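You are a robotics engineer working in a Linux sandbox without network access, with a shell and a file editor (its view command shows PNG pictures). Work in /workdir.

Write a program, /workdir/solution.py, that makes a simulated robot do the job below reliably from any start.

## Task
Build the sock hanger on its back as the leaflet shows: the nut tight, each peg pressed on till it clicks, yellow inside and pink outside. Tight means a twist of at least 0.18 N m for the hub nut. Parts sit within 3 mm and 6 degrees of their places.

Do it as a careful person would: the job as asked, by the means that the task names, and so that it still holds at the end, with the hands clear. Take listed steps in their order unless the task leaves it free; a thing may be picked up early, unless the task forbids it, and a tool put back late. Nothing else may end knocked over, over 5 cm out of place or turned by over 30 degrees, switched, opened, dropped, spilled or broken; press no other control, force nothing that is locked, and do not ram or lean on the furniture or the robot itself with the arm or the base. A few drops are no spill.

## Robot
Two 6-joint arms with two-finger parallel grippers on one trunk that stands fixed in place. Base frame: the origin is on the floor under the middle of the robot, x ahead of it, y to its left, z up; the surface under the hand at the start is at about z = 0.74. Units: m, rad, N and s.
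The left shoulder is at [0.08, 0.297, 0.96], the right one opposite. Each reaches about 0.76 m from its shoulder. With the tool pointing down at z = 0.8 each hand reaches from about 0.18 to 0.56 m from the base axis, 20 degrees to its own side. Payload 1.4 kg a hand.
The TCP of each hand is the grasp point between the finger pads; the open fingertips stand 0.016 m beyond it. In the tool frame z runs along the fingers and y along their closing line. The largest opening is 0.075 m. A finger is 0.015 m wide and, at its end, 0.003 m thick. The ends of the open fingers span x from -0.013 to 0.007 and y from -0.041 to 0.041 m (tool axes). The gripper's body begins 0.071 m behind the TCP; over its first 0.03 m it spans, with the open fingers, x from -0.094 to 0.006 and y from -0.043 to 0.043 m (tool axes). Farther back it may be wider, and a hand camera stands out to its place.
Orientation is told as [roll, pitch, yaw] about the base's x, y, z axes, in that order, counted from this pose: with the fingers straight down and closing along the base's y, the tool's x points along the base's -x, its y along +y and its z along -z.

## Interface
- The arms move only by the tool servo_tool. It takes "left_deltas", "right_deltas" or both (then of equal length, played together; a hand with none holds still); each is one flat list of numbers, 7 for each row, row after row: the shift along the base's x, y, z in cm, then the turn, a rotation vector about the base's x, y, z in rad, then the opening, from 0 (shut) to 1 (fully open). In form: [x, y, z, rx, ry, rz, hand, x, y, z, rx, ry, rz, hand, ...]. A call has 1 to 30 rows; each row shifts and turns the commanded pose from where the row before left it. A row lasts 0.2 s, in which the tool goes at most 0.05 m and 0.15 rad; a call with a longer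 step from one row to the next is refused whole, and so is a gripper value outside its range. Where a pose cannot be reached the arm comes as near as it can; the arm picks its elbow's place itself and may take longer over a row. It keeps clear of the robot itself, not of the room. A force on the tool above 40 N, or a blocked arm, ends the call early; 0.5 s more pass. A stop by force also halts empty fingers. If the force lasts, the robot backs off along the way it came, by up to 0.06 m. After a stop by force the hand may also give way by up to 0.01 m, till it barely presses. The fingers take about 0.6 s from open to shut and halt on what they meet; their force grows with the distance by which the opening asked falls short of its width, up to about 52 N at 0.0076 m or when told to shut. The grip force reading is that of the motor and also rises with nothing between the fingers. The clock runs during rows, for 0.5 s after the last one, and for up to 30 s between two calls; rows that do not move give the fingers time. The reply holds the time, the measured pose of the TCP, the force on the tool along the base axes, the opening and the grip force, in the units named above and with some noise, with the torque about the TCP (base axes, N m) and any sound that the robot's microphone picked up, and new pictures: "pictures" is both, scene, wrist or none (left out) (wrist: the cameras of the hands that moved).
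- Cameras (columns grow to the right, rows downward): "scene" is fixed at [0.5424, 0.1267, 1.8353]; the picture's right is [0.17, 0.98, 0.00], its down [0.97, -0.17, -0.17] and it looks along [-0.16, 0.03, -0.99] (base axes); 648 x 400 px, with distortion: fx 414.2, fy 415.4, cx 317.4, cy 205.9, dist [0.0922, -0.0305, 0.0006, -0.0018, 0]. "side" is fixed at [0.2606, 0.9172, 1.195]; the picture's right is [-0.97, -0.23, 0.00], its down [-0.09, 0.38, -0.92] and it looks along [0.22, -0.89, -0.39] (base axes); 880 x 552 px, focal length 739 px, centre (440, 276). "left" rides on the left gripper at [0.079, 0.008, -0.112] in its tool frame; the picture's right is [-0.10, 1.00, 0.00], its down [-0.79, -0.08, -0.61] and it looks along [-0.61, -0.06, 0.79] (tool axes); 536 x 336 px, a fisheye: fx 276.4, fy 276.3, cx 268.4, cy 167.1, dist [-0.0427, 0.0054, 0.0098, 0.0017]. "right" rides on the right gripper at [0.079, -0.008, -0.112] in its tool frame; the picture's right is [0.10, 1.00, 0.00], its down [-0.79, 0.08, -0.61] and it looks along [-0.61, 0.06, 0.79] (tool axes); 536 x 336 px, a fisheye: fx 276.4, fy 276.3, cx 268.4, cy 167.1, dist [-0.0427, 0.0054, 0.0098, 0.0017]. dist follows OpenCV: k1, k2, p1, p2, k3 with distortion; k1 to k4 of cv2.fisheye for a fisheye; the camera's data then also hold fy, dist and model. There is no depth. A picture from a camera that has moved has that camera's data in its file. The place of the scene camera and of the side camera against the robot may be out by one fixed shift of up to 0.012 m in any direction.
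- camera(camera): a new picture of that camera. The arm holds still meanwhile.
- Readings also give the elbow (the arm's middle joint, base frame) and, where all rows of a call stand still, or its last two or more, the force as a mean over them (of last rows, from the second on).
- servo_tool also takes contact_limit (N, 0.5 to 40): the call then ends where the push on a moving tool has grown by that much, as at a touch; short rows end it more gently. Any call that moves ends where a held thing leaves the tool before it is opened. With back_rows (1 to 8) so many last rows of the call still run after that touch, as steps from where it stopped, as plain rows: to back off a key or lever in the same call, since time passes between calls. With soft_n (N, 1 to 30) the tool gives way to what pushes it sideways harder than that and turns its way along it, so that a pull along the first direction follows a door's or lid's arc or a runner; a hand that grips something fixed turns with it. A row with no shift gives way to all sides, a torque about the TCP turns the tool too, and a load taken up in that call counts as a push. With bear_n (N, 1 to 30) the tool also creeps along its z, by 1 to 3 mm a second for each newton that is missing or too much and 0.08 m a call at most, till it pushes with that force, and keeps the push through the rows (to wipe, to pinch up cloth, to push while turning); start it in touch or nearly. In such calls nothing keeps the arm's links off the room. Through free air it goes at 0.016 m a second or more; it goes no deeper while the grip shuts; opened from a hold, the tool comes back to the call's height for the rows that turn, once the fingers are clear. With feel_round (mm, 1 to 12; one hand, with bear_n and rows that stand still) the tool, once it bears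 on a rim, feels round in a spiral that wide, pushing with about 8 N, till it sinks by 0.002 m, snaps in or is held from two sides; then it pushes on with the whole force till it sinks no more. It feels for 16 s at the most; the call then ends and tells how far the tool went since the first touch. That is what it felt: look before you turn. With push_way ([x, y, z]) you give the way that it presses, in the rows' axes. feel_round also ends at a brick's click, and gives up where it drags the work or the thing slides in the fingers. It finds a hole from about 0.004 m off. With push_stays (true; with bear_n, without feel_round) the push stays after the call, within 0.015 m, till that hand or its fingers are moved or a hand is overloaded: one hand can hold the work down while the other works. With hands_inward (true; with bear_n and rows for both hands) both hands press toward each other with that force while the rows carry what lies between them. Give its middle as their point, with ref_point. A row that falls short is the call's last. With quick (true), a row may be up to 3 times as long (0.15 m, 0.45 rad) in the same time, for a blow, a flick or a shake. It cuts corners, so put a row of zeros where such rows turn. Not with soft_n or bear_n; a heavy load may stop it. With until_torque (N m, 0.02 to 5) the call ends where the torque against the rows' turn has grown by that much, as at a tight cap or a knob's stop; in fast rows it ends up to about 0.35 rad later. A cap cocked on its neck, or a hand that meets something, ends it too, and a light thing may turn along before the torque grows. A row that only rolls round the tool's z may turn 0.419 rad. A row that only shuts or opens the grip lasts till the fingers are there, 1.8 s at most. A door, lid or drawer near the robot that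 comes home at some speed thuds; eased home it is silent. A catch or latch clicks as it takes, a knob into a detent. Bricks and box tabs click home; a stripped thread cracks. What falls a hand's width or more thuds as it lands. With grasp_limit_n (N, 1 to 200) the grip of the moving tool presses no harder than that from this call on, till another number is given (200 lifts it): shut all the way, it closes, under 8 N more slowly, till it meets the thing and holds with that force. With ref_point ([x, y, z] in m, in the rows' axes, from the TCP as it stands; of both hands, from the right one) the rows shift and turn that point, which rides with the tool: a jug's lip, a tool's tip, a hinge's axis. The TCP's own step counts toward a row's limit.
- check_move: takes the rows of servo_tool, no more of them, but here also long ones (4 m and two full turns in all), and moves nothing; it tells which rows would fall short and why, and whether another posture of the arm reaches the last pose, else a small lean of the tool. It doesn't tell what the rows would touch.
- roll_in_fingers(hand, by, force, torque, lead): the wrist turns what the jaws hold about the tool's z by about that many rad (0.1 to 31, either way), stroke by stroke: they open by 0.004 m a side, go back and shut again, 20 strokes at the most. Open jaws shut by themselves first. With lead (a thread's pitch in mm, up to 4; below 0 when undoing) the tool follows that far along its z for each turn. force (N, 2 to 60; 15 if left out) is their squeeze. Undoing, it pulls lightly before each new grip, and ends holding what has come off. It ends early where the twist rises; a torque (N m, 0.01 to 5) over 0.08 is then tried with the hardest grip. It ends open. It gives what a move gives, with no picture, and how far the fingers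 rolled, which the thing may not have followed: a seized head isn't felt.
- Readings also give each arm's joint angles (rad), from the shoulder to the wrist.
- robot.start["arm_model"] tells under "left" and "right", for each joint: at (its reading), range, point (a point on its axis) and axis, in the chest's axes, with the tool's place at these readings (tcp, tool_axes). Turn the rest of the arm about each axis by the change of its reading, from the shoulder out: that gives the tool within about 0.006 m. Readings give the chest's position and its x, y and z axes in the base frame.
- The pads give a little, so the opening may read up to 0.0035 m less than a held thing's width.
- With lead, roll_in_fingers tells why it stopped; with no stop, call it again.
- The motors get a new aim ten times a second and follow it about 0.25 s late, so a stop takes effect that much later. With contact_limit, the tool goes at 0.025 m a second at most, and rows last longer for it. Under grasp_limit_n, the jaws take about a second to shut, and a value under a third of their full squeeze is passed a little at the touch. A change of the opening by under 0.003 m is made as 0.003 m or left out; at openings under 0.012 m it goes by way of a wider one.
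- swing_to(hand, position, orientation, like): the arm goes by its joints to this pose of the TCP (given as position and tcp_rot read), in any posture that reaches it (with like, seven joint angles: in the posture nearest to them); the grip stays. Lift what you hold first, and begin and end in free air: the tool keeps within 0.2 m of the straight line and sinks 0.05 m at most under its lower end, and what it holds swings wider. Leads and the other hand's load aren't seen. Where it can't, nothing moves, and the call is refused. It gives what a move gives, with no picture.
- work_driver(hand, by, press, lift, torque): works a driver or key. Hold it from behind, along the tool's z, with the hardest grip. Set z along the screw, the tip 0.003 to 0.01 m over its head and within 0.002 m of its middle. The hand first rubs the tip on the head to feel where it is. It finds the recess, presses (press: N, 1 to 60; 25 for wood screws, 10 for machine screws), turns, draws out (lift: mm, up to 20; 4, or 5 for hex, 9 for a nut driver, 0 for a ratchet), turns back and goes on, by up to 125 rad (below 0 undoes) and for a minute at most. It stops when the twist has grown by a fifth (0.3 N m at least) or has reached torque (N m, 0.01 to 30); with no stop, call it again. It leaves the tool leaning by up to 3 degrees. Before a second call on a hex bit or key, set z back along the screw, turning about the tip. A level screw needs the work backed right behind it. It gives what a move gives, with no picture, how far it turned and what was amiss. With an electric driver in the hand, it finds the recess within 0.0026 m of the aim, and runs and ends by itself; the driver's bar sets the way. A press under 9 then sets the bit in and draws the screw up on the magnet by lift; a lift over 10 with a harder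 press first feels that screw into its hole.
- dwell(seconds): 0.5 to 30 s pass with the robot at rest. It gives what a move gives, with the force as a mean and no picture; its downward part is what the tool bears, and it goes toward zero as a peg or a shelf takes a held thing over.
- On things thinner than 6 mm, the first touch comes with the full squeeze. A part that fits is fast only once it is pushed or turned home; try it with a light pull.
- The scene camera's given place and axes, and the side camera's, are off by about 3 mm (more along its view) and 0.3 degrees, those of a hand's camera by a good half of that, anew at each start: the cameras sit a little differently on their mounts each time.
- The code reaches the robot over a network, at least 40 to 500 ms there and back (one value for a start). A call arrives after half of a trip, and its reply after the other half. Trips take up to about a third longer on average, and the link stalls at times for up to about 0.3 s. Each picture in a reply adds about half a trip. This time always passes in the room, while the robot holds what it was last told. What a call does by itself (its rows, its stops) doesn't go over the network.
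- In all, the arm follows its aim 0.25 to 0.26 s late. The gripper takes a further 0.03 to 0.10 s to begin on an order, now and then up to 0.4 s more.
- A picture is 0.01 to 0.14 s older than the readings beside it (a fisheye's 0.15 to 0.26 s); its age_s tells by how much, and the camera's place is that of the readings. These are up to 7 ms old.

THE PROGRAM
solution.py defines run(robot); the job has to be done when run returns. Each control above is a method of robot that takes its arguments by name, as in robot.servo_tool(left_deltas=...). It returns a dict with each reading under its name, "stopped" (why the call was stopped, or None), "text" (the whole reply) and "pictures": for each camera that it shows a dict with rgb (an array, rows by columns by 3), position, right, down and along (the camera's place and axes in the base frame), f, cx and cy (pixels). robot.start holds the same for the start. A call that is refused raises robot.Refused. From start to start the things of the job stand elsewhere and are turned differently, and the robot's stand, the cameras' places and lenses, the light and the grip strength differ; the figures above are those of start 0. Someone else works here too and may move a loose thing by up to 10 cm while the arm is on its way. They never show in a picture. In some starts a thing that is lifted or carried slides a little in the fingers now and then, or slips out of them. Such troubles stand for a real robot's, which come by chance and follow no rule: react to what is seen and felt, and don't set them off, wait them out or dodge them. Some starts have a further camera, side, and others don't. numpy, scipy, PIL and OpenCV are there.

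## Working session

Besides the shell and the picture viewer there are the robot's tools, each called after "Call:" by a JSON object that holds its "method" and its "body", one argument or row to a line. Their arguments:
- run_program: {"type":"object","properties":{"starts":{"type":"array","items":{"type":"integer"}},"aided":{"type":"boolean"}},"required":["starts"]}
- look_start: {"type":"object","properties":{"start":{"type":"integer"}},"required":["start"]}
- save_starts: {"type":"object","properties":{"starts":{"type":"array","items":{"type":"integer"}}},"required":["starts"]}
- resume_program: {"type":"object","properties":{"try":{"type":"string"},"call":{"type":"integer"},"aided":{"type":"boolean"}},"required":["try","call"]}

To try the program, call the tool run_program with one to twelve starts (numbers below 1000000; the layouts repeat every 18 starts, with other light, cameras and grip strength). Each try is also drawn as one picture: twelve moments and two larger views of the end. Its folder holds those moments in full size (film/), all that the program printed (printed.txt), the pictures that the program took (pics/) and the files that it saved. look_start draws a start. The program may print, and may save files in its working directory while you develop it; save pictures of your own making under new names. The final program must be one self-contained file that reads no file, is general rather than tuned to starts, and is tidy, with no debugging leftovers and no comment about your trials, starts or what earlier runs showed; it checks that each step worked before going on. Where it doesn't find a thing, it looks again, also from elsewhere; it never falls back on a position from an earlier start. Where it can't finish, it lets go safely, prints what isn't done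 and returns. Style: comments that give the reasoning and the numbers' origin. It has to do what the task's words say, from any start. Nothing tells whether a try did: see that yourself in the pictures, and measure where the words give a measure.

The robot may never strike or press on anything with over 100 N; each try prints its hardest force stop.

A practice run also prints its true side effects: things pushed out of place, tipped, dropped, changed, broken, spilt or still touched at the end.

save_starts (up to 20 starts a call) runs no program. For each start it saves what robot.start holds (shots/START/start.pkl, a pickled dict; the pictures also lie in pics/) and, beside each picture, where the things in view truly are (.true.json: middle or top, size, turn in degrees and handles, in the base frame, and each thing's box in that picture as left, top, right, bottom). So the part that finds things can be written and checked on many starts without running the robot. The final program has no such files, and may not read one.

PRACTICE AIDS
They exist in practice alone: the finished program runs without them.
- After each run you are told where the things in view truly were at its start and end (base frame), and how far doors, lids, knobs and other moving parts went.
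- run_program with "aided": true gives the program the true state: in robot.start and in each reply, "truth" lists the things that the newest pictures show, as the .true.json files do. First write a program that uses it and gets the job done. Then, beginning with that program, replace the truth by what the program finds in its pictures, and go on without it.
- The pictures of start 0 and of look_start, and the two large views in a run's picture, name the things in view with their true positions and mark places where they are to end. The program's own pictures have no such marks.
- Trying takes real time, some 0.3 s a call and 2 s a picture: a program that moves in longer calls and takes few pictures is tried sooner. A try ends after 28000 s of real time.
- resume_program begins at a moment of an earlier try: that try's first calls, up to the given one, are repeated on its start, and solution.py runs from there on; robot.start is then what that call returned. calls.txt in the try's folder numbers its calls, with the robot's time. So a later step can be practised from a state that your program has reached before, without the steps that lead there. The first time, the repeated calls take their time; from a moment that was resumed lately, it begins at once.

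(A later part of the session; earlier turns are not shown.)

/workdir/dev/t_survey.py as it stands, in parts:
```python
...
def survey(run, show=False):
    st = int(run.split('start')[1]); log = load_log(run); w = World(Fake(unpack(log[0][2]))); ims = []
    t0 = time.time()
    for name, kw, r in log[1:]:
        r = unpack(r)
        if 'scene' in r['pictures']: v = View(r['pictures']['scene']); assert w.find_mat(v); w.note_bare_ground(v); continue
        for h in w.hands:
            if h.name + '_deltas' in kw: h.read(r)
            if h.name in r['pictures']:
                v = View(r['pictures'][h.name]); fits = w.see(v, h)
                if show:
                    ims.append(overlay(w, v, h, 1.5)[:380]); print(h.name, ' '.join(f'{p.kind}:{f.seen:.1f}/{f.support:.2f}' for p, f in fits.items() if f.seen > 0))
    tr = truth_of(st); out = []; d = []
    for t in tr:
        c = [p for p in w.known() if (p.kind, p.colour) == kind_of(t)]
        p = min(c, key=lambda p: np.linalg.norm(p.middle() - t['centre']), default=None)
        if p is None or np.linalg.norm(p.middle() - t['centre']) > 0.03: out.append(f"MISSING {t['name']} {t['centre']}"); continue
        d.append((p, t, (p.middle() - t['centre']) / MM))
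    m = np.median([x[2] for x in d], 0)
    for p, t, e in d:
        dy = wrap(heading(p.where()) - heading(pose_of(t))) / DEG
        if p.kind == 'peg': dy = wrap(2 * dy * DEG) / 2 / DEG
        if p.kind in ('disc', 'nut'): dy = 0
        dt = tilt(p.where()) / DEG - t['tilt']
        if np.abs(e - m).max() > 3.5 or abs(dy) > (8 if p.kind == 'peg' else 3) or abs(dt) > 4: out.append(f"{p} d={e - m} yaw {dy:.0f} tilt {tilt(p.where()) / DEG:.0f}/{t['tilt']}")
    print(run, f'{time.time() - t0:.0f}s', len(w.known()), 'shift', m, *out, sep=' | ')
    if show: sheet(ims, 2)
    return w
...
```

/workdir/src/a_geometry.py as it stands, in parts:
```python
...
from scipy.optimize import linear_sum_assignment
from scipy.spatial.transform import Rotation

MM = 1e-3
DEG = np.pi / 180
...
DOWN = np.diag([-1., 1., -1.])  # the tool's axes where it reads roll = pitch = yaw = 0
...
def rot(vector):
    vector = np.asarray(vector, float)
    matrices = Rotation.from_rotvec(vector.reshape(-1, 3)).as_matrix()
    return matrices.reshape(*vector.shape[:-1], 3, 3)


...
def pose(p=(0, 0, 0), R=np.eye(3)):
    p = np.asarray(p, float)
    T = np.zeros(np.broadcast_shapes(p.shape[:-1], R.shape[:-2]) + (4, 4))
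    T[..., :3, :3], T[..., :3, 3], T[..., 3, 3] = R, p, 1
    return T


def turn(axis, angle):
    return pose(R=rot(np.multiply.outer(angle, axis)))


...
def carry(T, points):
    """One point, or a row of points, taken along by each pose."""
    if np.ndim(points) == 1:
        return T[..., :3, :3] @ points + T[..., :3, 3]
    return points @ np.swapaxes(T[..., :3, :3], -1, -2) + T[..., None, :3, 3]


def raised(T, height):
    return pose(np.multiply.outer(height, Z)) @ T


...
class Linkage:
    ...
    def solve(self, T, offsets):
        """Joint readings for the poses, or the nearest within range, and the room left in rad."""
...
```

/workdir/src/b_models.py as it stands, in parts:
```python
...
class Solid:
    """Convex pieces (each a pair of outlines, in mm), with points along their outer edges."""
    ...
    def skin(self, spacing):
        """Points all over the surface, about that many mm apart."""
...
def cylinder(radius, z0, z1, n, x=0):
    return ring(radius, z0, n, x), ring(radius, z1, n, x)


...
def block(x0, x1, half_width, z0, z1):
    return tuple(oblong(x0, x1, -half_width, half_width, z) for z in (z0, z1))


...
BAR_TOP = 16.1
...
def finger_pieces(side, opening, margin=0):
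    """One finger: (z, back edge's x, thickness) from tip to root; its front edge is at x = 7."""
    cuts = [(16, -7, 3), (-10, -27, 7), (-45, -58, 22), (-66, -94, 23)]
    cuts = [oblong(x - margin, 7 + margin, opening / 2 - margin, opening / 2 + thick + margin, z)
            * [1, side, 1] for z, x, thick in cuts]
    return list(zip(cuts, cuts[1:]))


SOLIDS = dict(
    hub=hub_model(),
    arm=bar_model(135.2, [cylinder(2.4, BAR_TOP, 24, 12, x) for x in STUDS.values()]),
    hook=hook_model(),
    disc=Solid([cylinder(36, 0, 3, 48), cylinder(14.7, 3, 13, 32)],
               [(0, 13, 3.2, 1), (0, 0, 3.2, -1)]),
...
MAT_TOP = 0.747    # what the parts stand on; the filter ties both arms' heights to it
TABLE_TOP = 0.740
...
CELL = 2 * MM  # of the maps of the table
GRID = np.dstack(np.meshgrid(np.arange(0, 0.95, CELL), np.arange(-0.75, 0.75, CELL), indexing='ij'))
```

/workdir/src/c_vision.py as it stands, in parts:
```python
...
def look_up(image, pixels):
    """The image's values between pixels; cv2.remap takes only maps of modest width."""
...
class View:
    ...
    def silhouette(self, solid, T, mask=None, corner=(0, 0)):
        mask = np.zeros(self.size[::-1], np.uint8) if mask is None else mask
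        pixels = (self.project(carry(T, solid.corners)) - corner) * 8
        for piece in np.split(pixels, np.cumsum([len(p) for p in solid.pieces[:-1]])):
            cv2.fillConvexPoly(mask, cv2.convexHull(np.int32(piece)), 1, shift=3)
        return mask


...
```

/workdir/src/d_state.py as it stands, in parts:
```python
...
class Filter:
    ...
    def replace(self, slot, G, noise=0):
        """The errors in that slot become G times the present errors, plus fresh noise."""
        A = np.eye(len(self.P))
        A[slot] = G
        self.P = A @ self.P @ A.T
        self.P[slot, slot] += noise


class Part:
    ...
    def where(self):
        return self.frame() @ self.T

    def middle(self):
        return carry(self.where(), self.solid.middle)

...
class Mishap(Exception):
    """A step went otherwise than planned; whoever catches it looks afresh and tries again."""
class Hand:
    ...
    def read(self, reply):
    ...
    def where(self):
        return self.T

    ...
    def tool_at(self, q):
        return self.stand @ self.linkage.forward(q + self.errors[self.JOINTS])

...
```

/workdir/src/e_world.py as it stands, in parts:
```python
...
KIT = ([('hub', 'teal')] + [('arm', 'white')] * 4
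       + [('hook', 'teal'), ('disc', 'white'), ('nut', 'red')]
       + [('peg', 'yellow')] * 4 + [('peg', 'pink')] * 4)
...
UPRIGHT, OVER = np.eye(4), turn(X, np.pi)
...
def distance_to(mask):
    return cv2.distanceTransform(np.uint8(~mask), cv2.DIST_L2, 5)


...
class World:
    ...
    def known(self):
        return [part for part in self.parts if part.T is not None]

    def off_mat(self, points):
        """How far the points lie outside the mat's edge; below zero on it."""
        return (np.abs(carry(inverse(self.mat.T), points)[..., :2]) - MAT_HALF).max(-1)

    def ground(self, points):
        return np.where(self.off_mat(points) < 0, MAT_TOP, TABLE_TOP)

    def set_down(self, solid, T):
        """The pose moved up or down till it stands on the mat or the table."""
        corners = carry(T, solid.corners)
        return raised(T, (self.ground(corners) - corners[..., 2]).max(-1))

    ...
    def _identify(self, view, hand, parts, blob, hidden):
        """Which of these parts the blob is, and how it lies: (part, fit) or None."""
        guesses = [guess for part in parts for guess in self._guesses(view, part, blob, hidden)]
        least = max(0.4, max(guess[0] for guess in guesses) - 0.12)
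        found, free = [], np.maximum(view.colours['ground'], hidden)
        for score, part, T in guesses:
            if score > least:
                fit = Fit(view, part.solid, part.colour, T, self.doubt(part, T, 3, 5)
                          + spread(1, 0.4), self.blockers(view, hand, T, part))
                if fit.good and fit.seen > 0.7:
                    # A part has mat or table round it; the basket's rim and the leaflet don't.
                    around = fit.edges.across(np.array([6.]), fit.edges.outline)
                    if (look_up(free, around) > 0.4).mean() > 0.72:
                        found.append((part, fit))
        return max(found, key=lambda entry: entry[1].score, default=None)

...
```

```bash
cd /workdir/dev && python - <<'E'
s=open('t_survey.py').read()
s=s.replace("    print(run, f'","    out += [f'FALSE {p} {p.middle()}' for p in w.known() if p not in [x[0] for x in d]]\n    print(run, f'")
open('t_survey.py','w').write(s)
E
python t_survey.py 15 | cut -c1-300
```

```text
left arm:1.0/0.94 arm:1.0/0.92 arm:0.5/0.29 peg:1.0/0.75 nut:1.0/0.90 peg:0.7/0.62 peg:1.0/0.69 peg:1.0/0.72
left peg:0.9/0.66 disc:1.0/0.96
left disc:0.6/0.99 hub:1.0/0.73 arm:0.8/0.60
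left arm:0.5/0.71 arm:0.7/0.30 arm:1.0/0.70 arm:0.9/0.91 hub:0.8/0.78 peg:1.0/0.83 peg:1.0/0.81 peg:1.0/0.84 peg:1.0/0.73 disc:0.3/0.91 nut:1.0/0.37
right arm:0.9/0.58 peg:1.0/0.81 peg:1.0/0.73 peg:1.0/0.88 hook:0.7/0.63 peg:1.0/0.50
right hook:1.0/0.66 peg:0.7/0.68 peg:1.0/0.44
right hook:0.3/0.70 hub:0.8/0.63
right arm:1.0/0.82 hub:0.9/0.60 hook:0.6/0.63 peg:1.0/0.71 peg:1.0/0.53 peg:1.0/0.75 peg:1.0/0.63
007_start15 | 12s | 16 | shift | [2.59 6.31 0.48] | MISSING hanger arm [0.301, -0.159, 0.759] | yellow peg d=[-3.86  2.44  0.02] yaw 16 tilt 0/0 | pink peg d=[0.3  0.13 0.06] yaw -13 tilt 0/0 | pink peg d=[-3.1  -2.22 -0.05] yaw 34 tilt 1/0 | FALSE white arm [0.38 0.23 0.75]
```

View /workdir/v/m1.png

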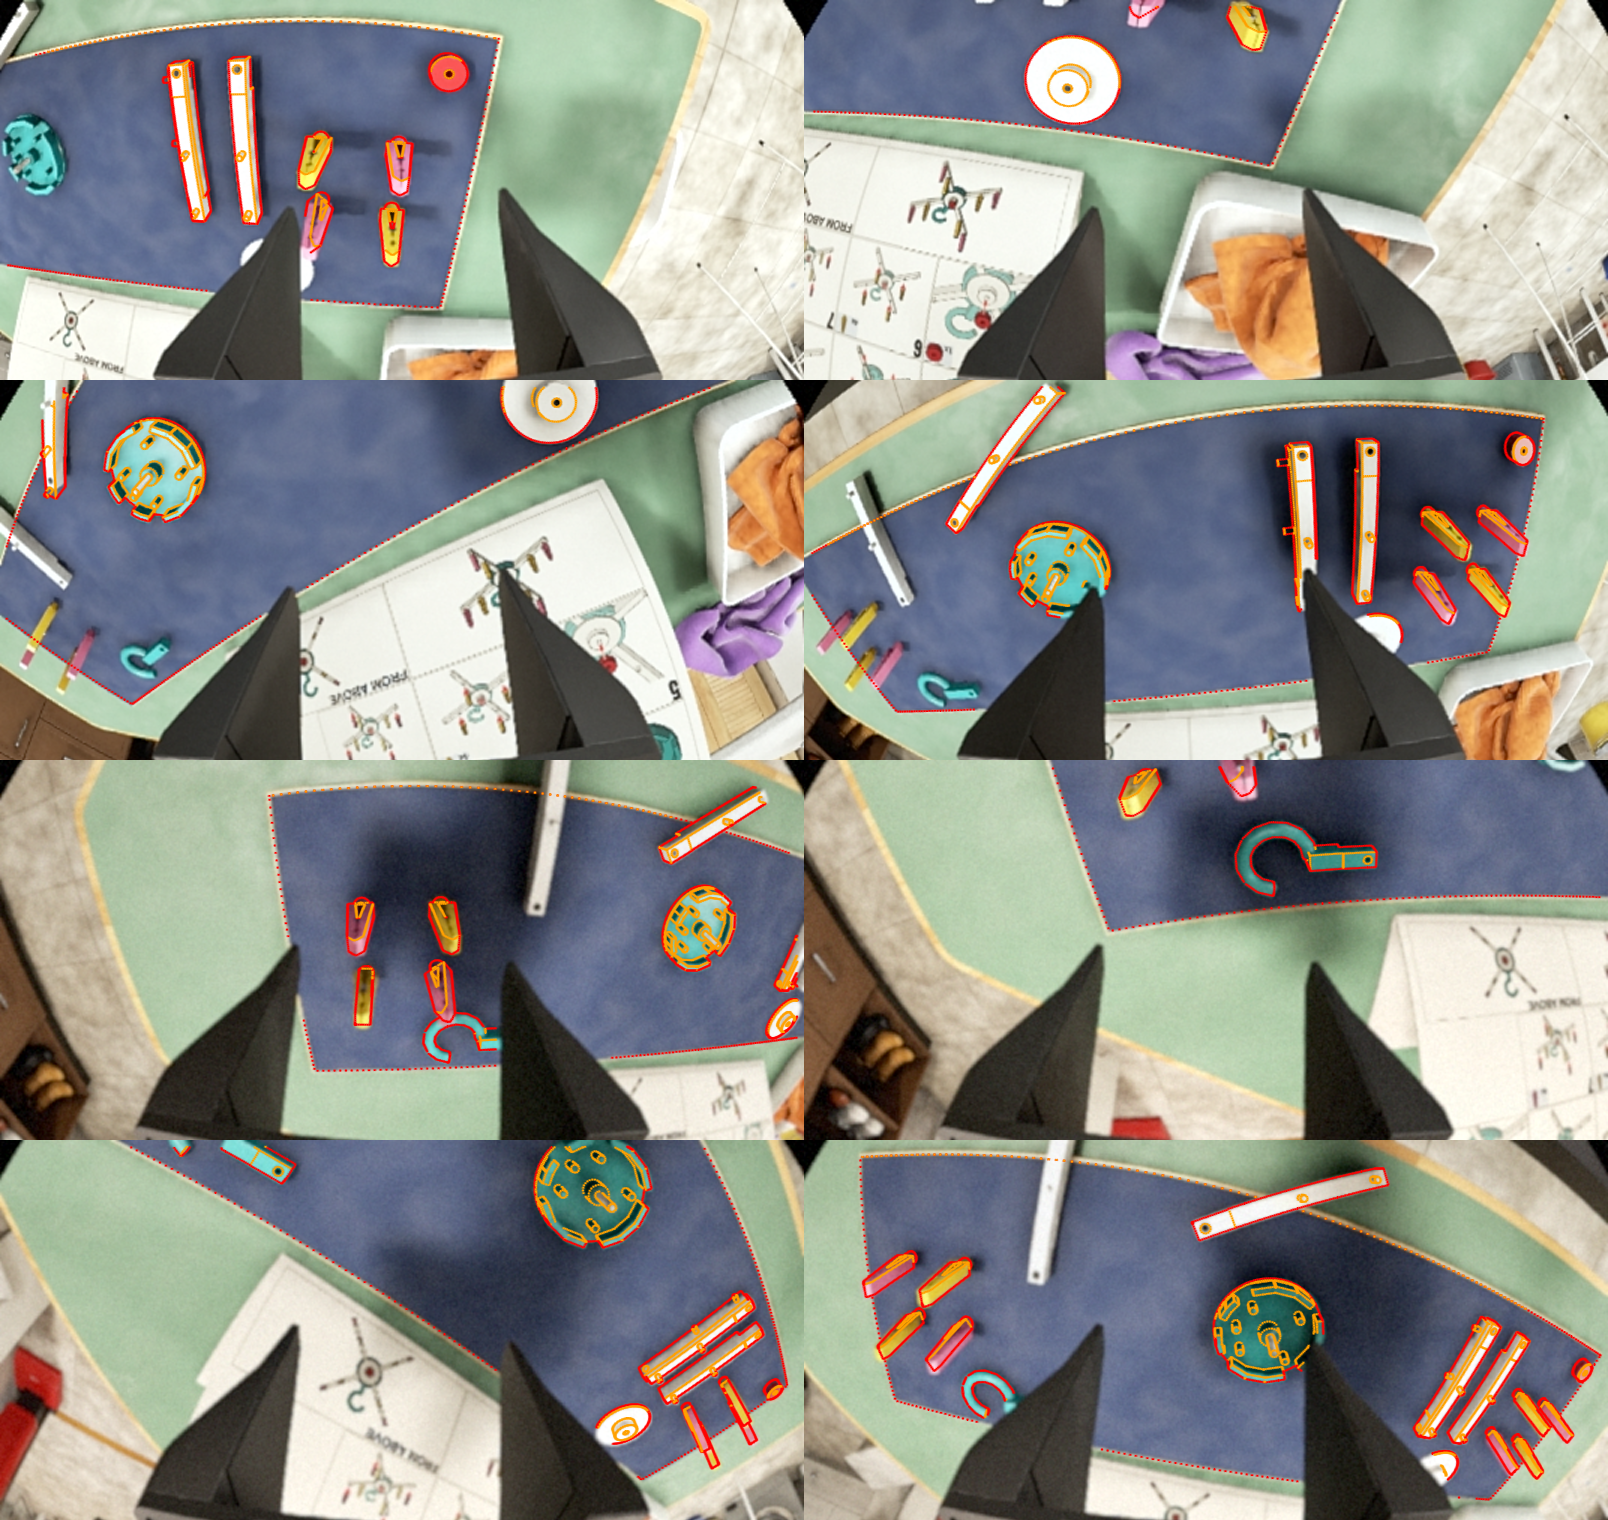

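```bash
cd /workdir && python - <<'E'
s=open('src/e_world.py').read()
s=s.replace('''                    if (look_up(free, around) > 0.4).mean() > 0.72:
                        found.append((part, fit))
''','''                    taken = hidden[view.silhouette(part.solid, fit.T) > 0].mean()
                    if (look_up(free, around) > 0.4).mean() > 0.72 and taken < 0.4:
                        found.append((part, fit))
''')
open('src/e_world.py','w').write(s)
s=open('src/a_geometry.py').read()
s=s.replace('''from scipy.spatial.transform''','''from scipy.spatial import cKDTree
from scipy.spatial.transform''')
open('src/a_geometry.py','w').write(s)
E
cat > src/f_plan.py <<'E'


# ---------------------------------------------------------------------------------- planning

HOVER = 0.05  # a part is taken and put from straight above, through this height
SKINS = {kind: SOLIDS[kind].skin(1.5) for kind, _ in KIT}
SPARSE_SKINS = {kind: SOLIDS[kind].skin(5) for kind, _ in KIT}

# The gripper's body, the wrist behind it, and the camera on its stalk.
BODY_POINTS = Solid([block(-94, 8, 45, -101, -66), cylinder(38, -200, -101, 12, -44),
                     block(0, 62, 15, -140, -105), block(62, 108, 28, -145, -100)]).skin(12)
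FINGER_POINTS = Solid(finger_pieces(1, 0), spacing=4).points


def gripper_points(opening):
    finger = FINGER_POINTS + Y * opening / 2
    return np.vstack([finger, finger * [1, -1, 1], BODY_POINTS])


class Grips:
    """The tool's poses, in a part's frame, that hold it well; each with its width and a cost."""
    LEANS = np.arange(-0.9, 0.91, 0.15)  # about the closing line, so the pads stay on the faces
    ROOM = 14 * MM                       # the fingers come down this much wider than the part

    def __init__(self, *families):
        rows = []
        for frame, x, z, headings, width, cost in families:
            for lean in self.LEANS:
                # The fingertip is 14 mm wide; its lower corner is to reach down to z.
                tip = pose([0, 0, (z + 7 * abs(np.sin(lean))) * MM], rot(lean * Y) @ DOWN)
                rows += [(frame @ pose(x * MM * X) @ T @ tip @ pose(-16 * MM * Z), width * MM, cost)
                         for T in turn(Z, np.array(headings) * DEG)]
        self.T, self.width, self.cost = map(np.array, zip(*rows))


# Bars are held near the hole, which then is in view and hardly moves if they turn in the fingers.
ACROSS, ANY_WAY = (0, 180), range(0, 360, 20)
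GRIPS = dict(
    hub=Grips((UPRIGHT, 0, 6, ANY_WAY, 16, 0)),
    arm=Grips(*[(UPRIGHT, x, 3, ACROSS, 12.7, cost) for x, cost in ((36, 0), (50, 0.3), (90, 2))],
              *[(pose(BAR_TOP / 2 * MM * Z) @ turn(X, a * DEG), 64, -3.5, ACROSS, BAR_TOP, 0)
                for a in (90, -90)]),
    hook=Grips((UPRIGHT, 27, 3, ACROSS, 12.7, 0)),
    disc=Grips((UPRIGHT, 0, 4.5, ANY_WAY, 29.4, 0)),
    nut=Grips((UPRIGHT, 0, 3, ANY_WAY, 25.6, 0)),
    peg=Grips((UPRIGHT, 0, 38, ACROSS, 10.8, 0), (UPRIGHT, 0, 38, (90, 270), 14.3, 0)))

# The turns about its own upright axis that leave a part the same.
SPINS = {kind: turn(Z, np.arange(n) * 2 * np.pi / n)
         for kind, n in dict(hub=1, arm=1, hook=1, disc=18, nut=18, peg=2).items()}


def cells(points):
    k = np.rint((points[..., :2] - GRID[0, 0]) / CELL).astype(int)
    return np.clip(k[..., 0], 0, GRID.shape[0] - 1), np.clip(k[..., 1], 0, GRID.shape[1] - 1)


def widened(heights, margin):
    size = 2 * int(margin / CELL) + 1
    return cv2.dilate(heights, cv2.getStructuringElement(cv2.MORPH_ELLIPSE, (size, size)))


def reach_cost(hand, T, rise=HOVER):
    """Low where the arm has room in all joints, there and above, and the tool is about upright."""
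    room = np.minimum(hand.solve(T)[1], hand.solve(raised(T, rise))[1])
    return np.where(room > 0.02, 0.1 / (np.abs(room) + 0.05) + 2 * (1 + T[..., 2, 2]), np.inf)


class Relief:
    """How high things stand, as the world is now: the ground, bulky things and the parts."""

    def __init__(self, world, but=None):
        self.world, self.but = world, but
        flat = np.dstack([GRID, np.zeros(GRID.shape[:2])])
        self.ground = np.float32(world.ground(flat))
        parts = np.zeros_like(self.ground)
        for part in world.known():
            if part is not but and not isinstance(part.carrier, Hand):
                points = carry(part.where(), SKINS[part.kind])
                np.maximum.at(parts, cells(points), np.float32(points[:, 2]))
        # Beyond the mat's middle, what is neither bare nor small is the leaflet's easel, which
        # rises at 55 degrees, or the basket, whose rim is 8 cm up.
        covered = ~world.bare & (world.off_mat(flat) > 0) & (GRID[..., 0] > world.mat.T[0, 3])
        covered &= distance_to(parts > 0) * CELL > 0.012
        depth = distance_to(distance_to(distance_to(~covered) * CELL > 0.04) * CELL > 0.04) * CELL
        bulky = np.where(depth > 0, TABLE_TOP + np.clip(0.03 + 1.6 * depth, 0.08, 0.33), 0)
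        self.things = np.maximum(parts, np.float32(bulky))
        self.tight, self.wide = (np.maximum(self.ground, widened(self.things, margin))
                                 for margin in (4 * MM, 14 * MM))

    def grip_costs(self, hand, kind, poses):
        """For each pose of a part and each grip, the cost of having the hand there."""
        grips = GRIPS[kind]
        T = poses[..., None, :, :] @ grips.T
        costs = reach_cost(hand, T)
        for width in np.unique(grips.width):
            some = np.isfinite(costs) & (grips.width == width)
            points = gripper_points(width + Grips.ROOM)
            costs[some] += np.concatenate([self._crowding(carry(chunk, points)) for chunk
                                           in np.array_split(T[some], 1 + some.sum() // 300)])
        return costs

    def _crowding(self, points):
        at, z = cells(points), points[..., 2]
        near = (z < np.where(self.wide[at] > MAT_TOP + MM, self.wide[at] + 0.008, 0)).any(-1)
        return np.where((z < self.tight[at] - MM).any(-1), np.inf, 0.7 * near)

    def clear(self, T, points, margin):
        points = carry(T, points)
        return (points[..., 2] > self.wide[cells(points)] + margin).all(-1)

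    def route(self, hand, T, points):
        """A path of the joints to a pose: straight up as far as need be, across, and down."""
        def line(a, b):
            return np.linspace(a, b, int(np.abs(b - a).max() / 0.012) + 2)

        for vias in ([], [hand.home]):
            for level in np.arange(0.78, 1.05, 0.02):
                up, down = (hand.solve(raised(end, np.linspace(0, max(0, level - end[2, 3]), 30)))[0]
                            for end in (hand.T, T))
                corners = [up[-1], *vias, down[-1]]
                across = np.vstack([line(a, b) for a, b in zip(corners, corners[1:])])
                if self.clear(hand.tool_at(across[::2]), points, 0.015).all():
                    return [up, across, down[::-1]]
        raise Mishap('there is no free way for the hand')

    def free_spots(self, kind, keep_off, count):
        """Places where a part can lie flat, on the mat or the table, with room for the fingers."""
        x, y, angle = np.random.default_rng(1).uniform(-1, 1, (3, 2500))
        centres = self.world.mat.T[:3, 3] + np.c_[0.2 * x - 0.06, 0.4 * y, 0 * x]
        T = pose(centres) @ turn(Z, np.pi * angle) @ pose(-SOLIDS[kind].middle * [1, 1, 0])
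        T = self.world.set_down(SOLIDS[kind], T)
        points = carry(T, SPARSE_SKINS[kind])
        off = self.world.off_mat(points)
        taken = self.things > 0
        taken[cells(keep_off)] = True
        free = distance_to(taken | ~(self.world.bare | (self.ground > TABLE_TOP + MM))) * CELL
        level = (off.max(1) < -6 * MM) | (off.min(1) > 8 * MM)
        return T[level & (free[cells(points)].min(1) > 0.022)][:count]


class Plan:
    """The cheapest hand, grip and target for moving a part in one go."""

    def __init__(self, relief, part, targets, target_costs=0):
        self.part, self.cost, grips = part, np.inf, GRIPS[part.kind]
        for hand in relief.world.hands:
            pick = relief.grip_costs(hand, part.kind, part.where()) + grips.cost + part.spoilt[hand]
            if np.isfinite(pick).any() and len(targets):
                costs = pick + relief.grip_costs(hand, part.kind, targets)
                costs += np.reshape(target_costs, (-1, 1))
                if costs.min() < self.cost:
                    self.index, self.number = np.unravel_index(costs.argmin(), costs.shape)
                    self.cost, self.hand, self.target = costs.min(), hand, targets[self.index]
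                    self.grip, self.width = grips.T[self.number], grips.width[self.number]
E
grep -n "KIT" src/*.py | head -3
```

```text
src/e_world.py:5:KIT = ([('hub', 'teal')] + [('arm', 'white')] * 4
src/e_world.py:50:        self.parts = [Part(self.state, *item) for item in KIT]
src/f_plan.py:6:SKINS = {kind: SOLIDS[kind].skin(1.5) for kind, _ in KIT}
```

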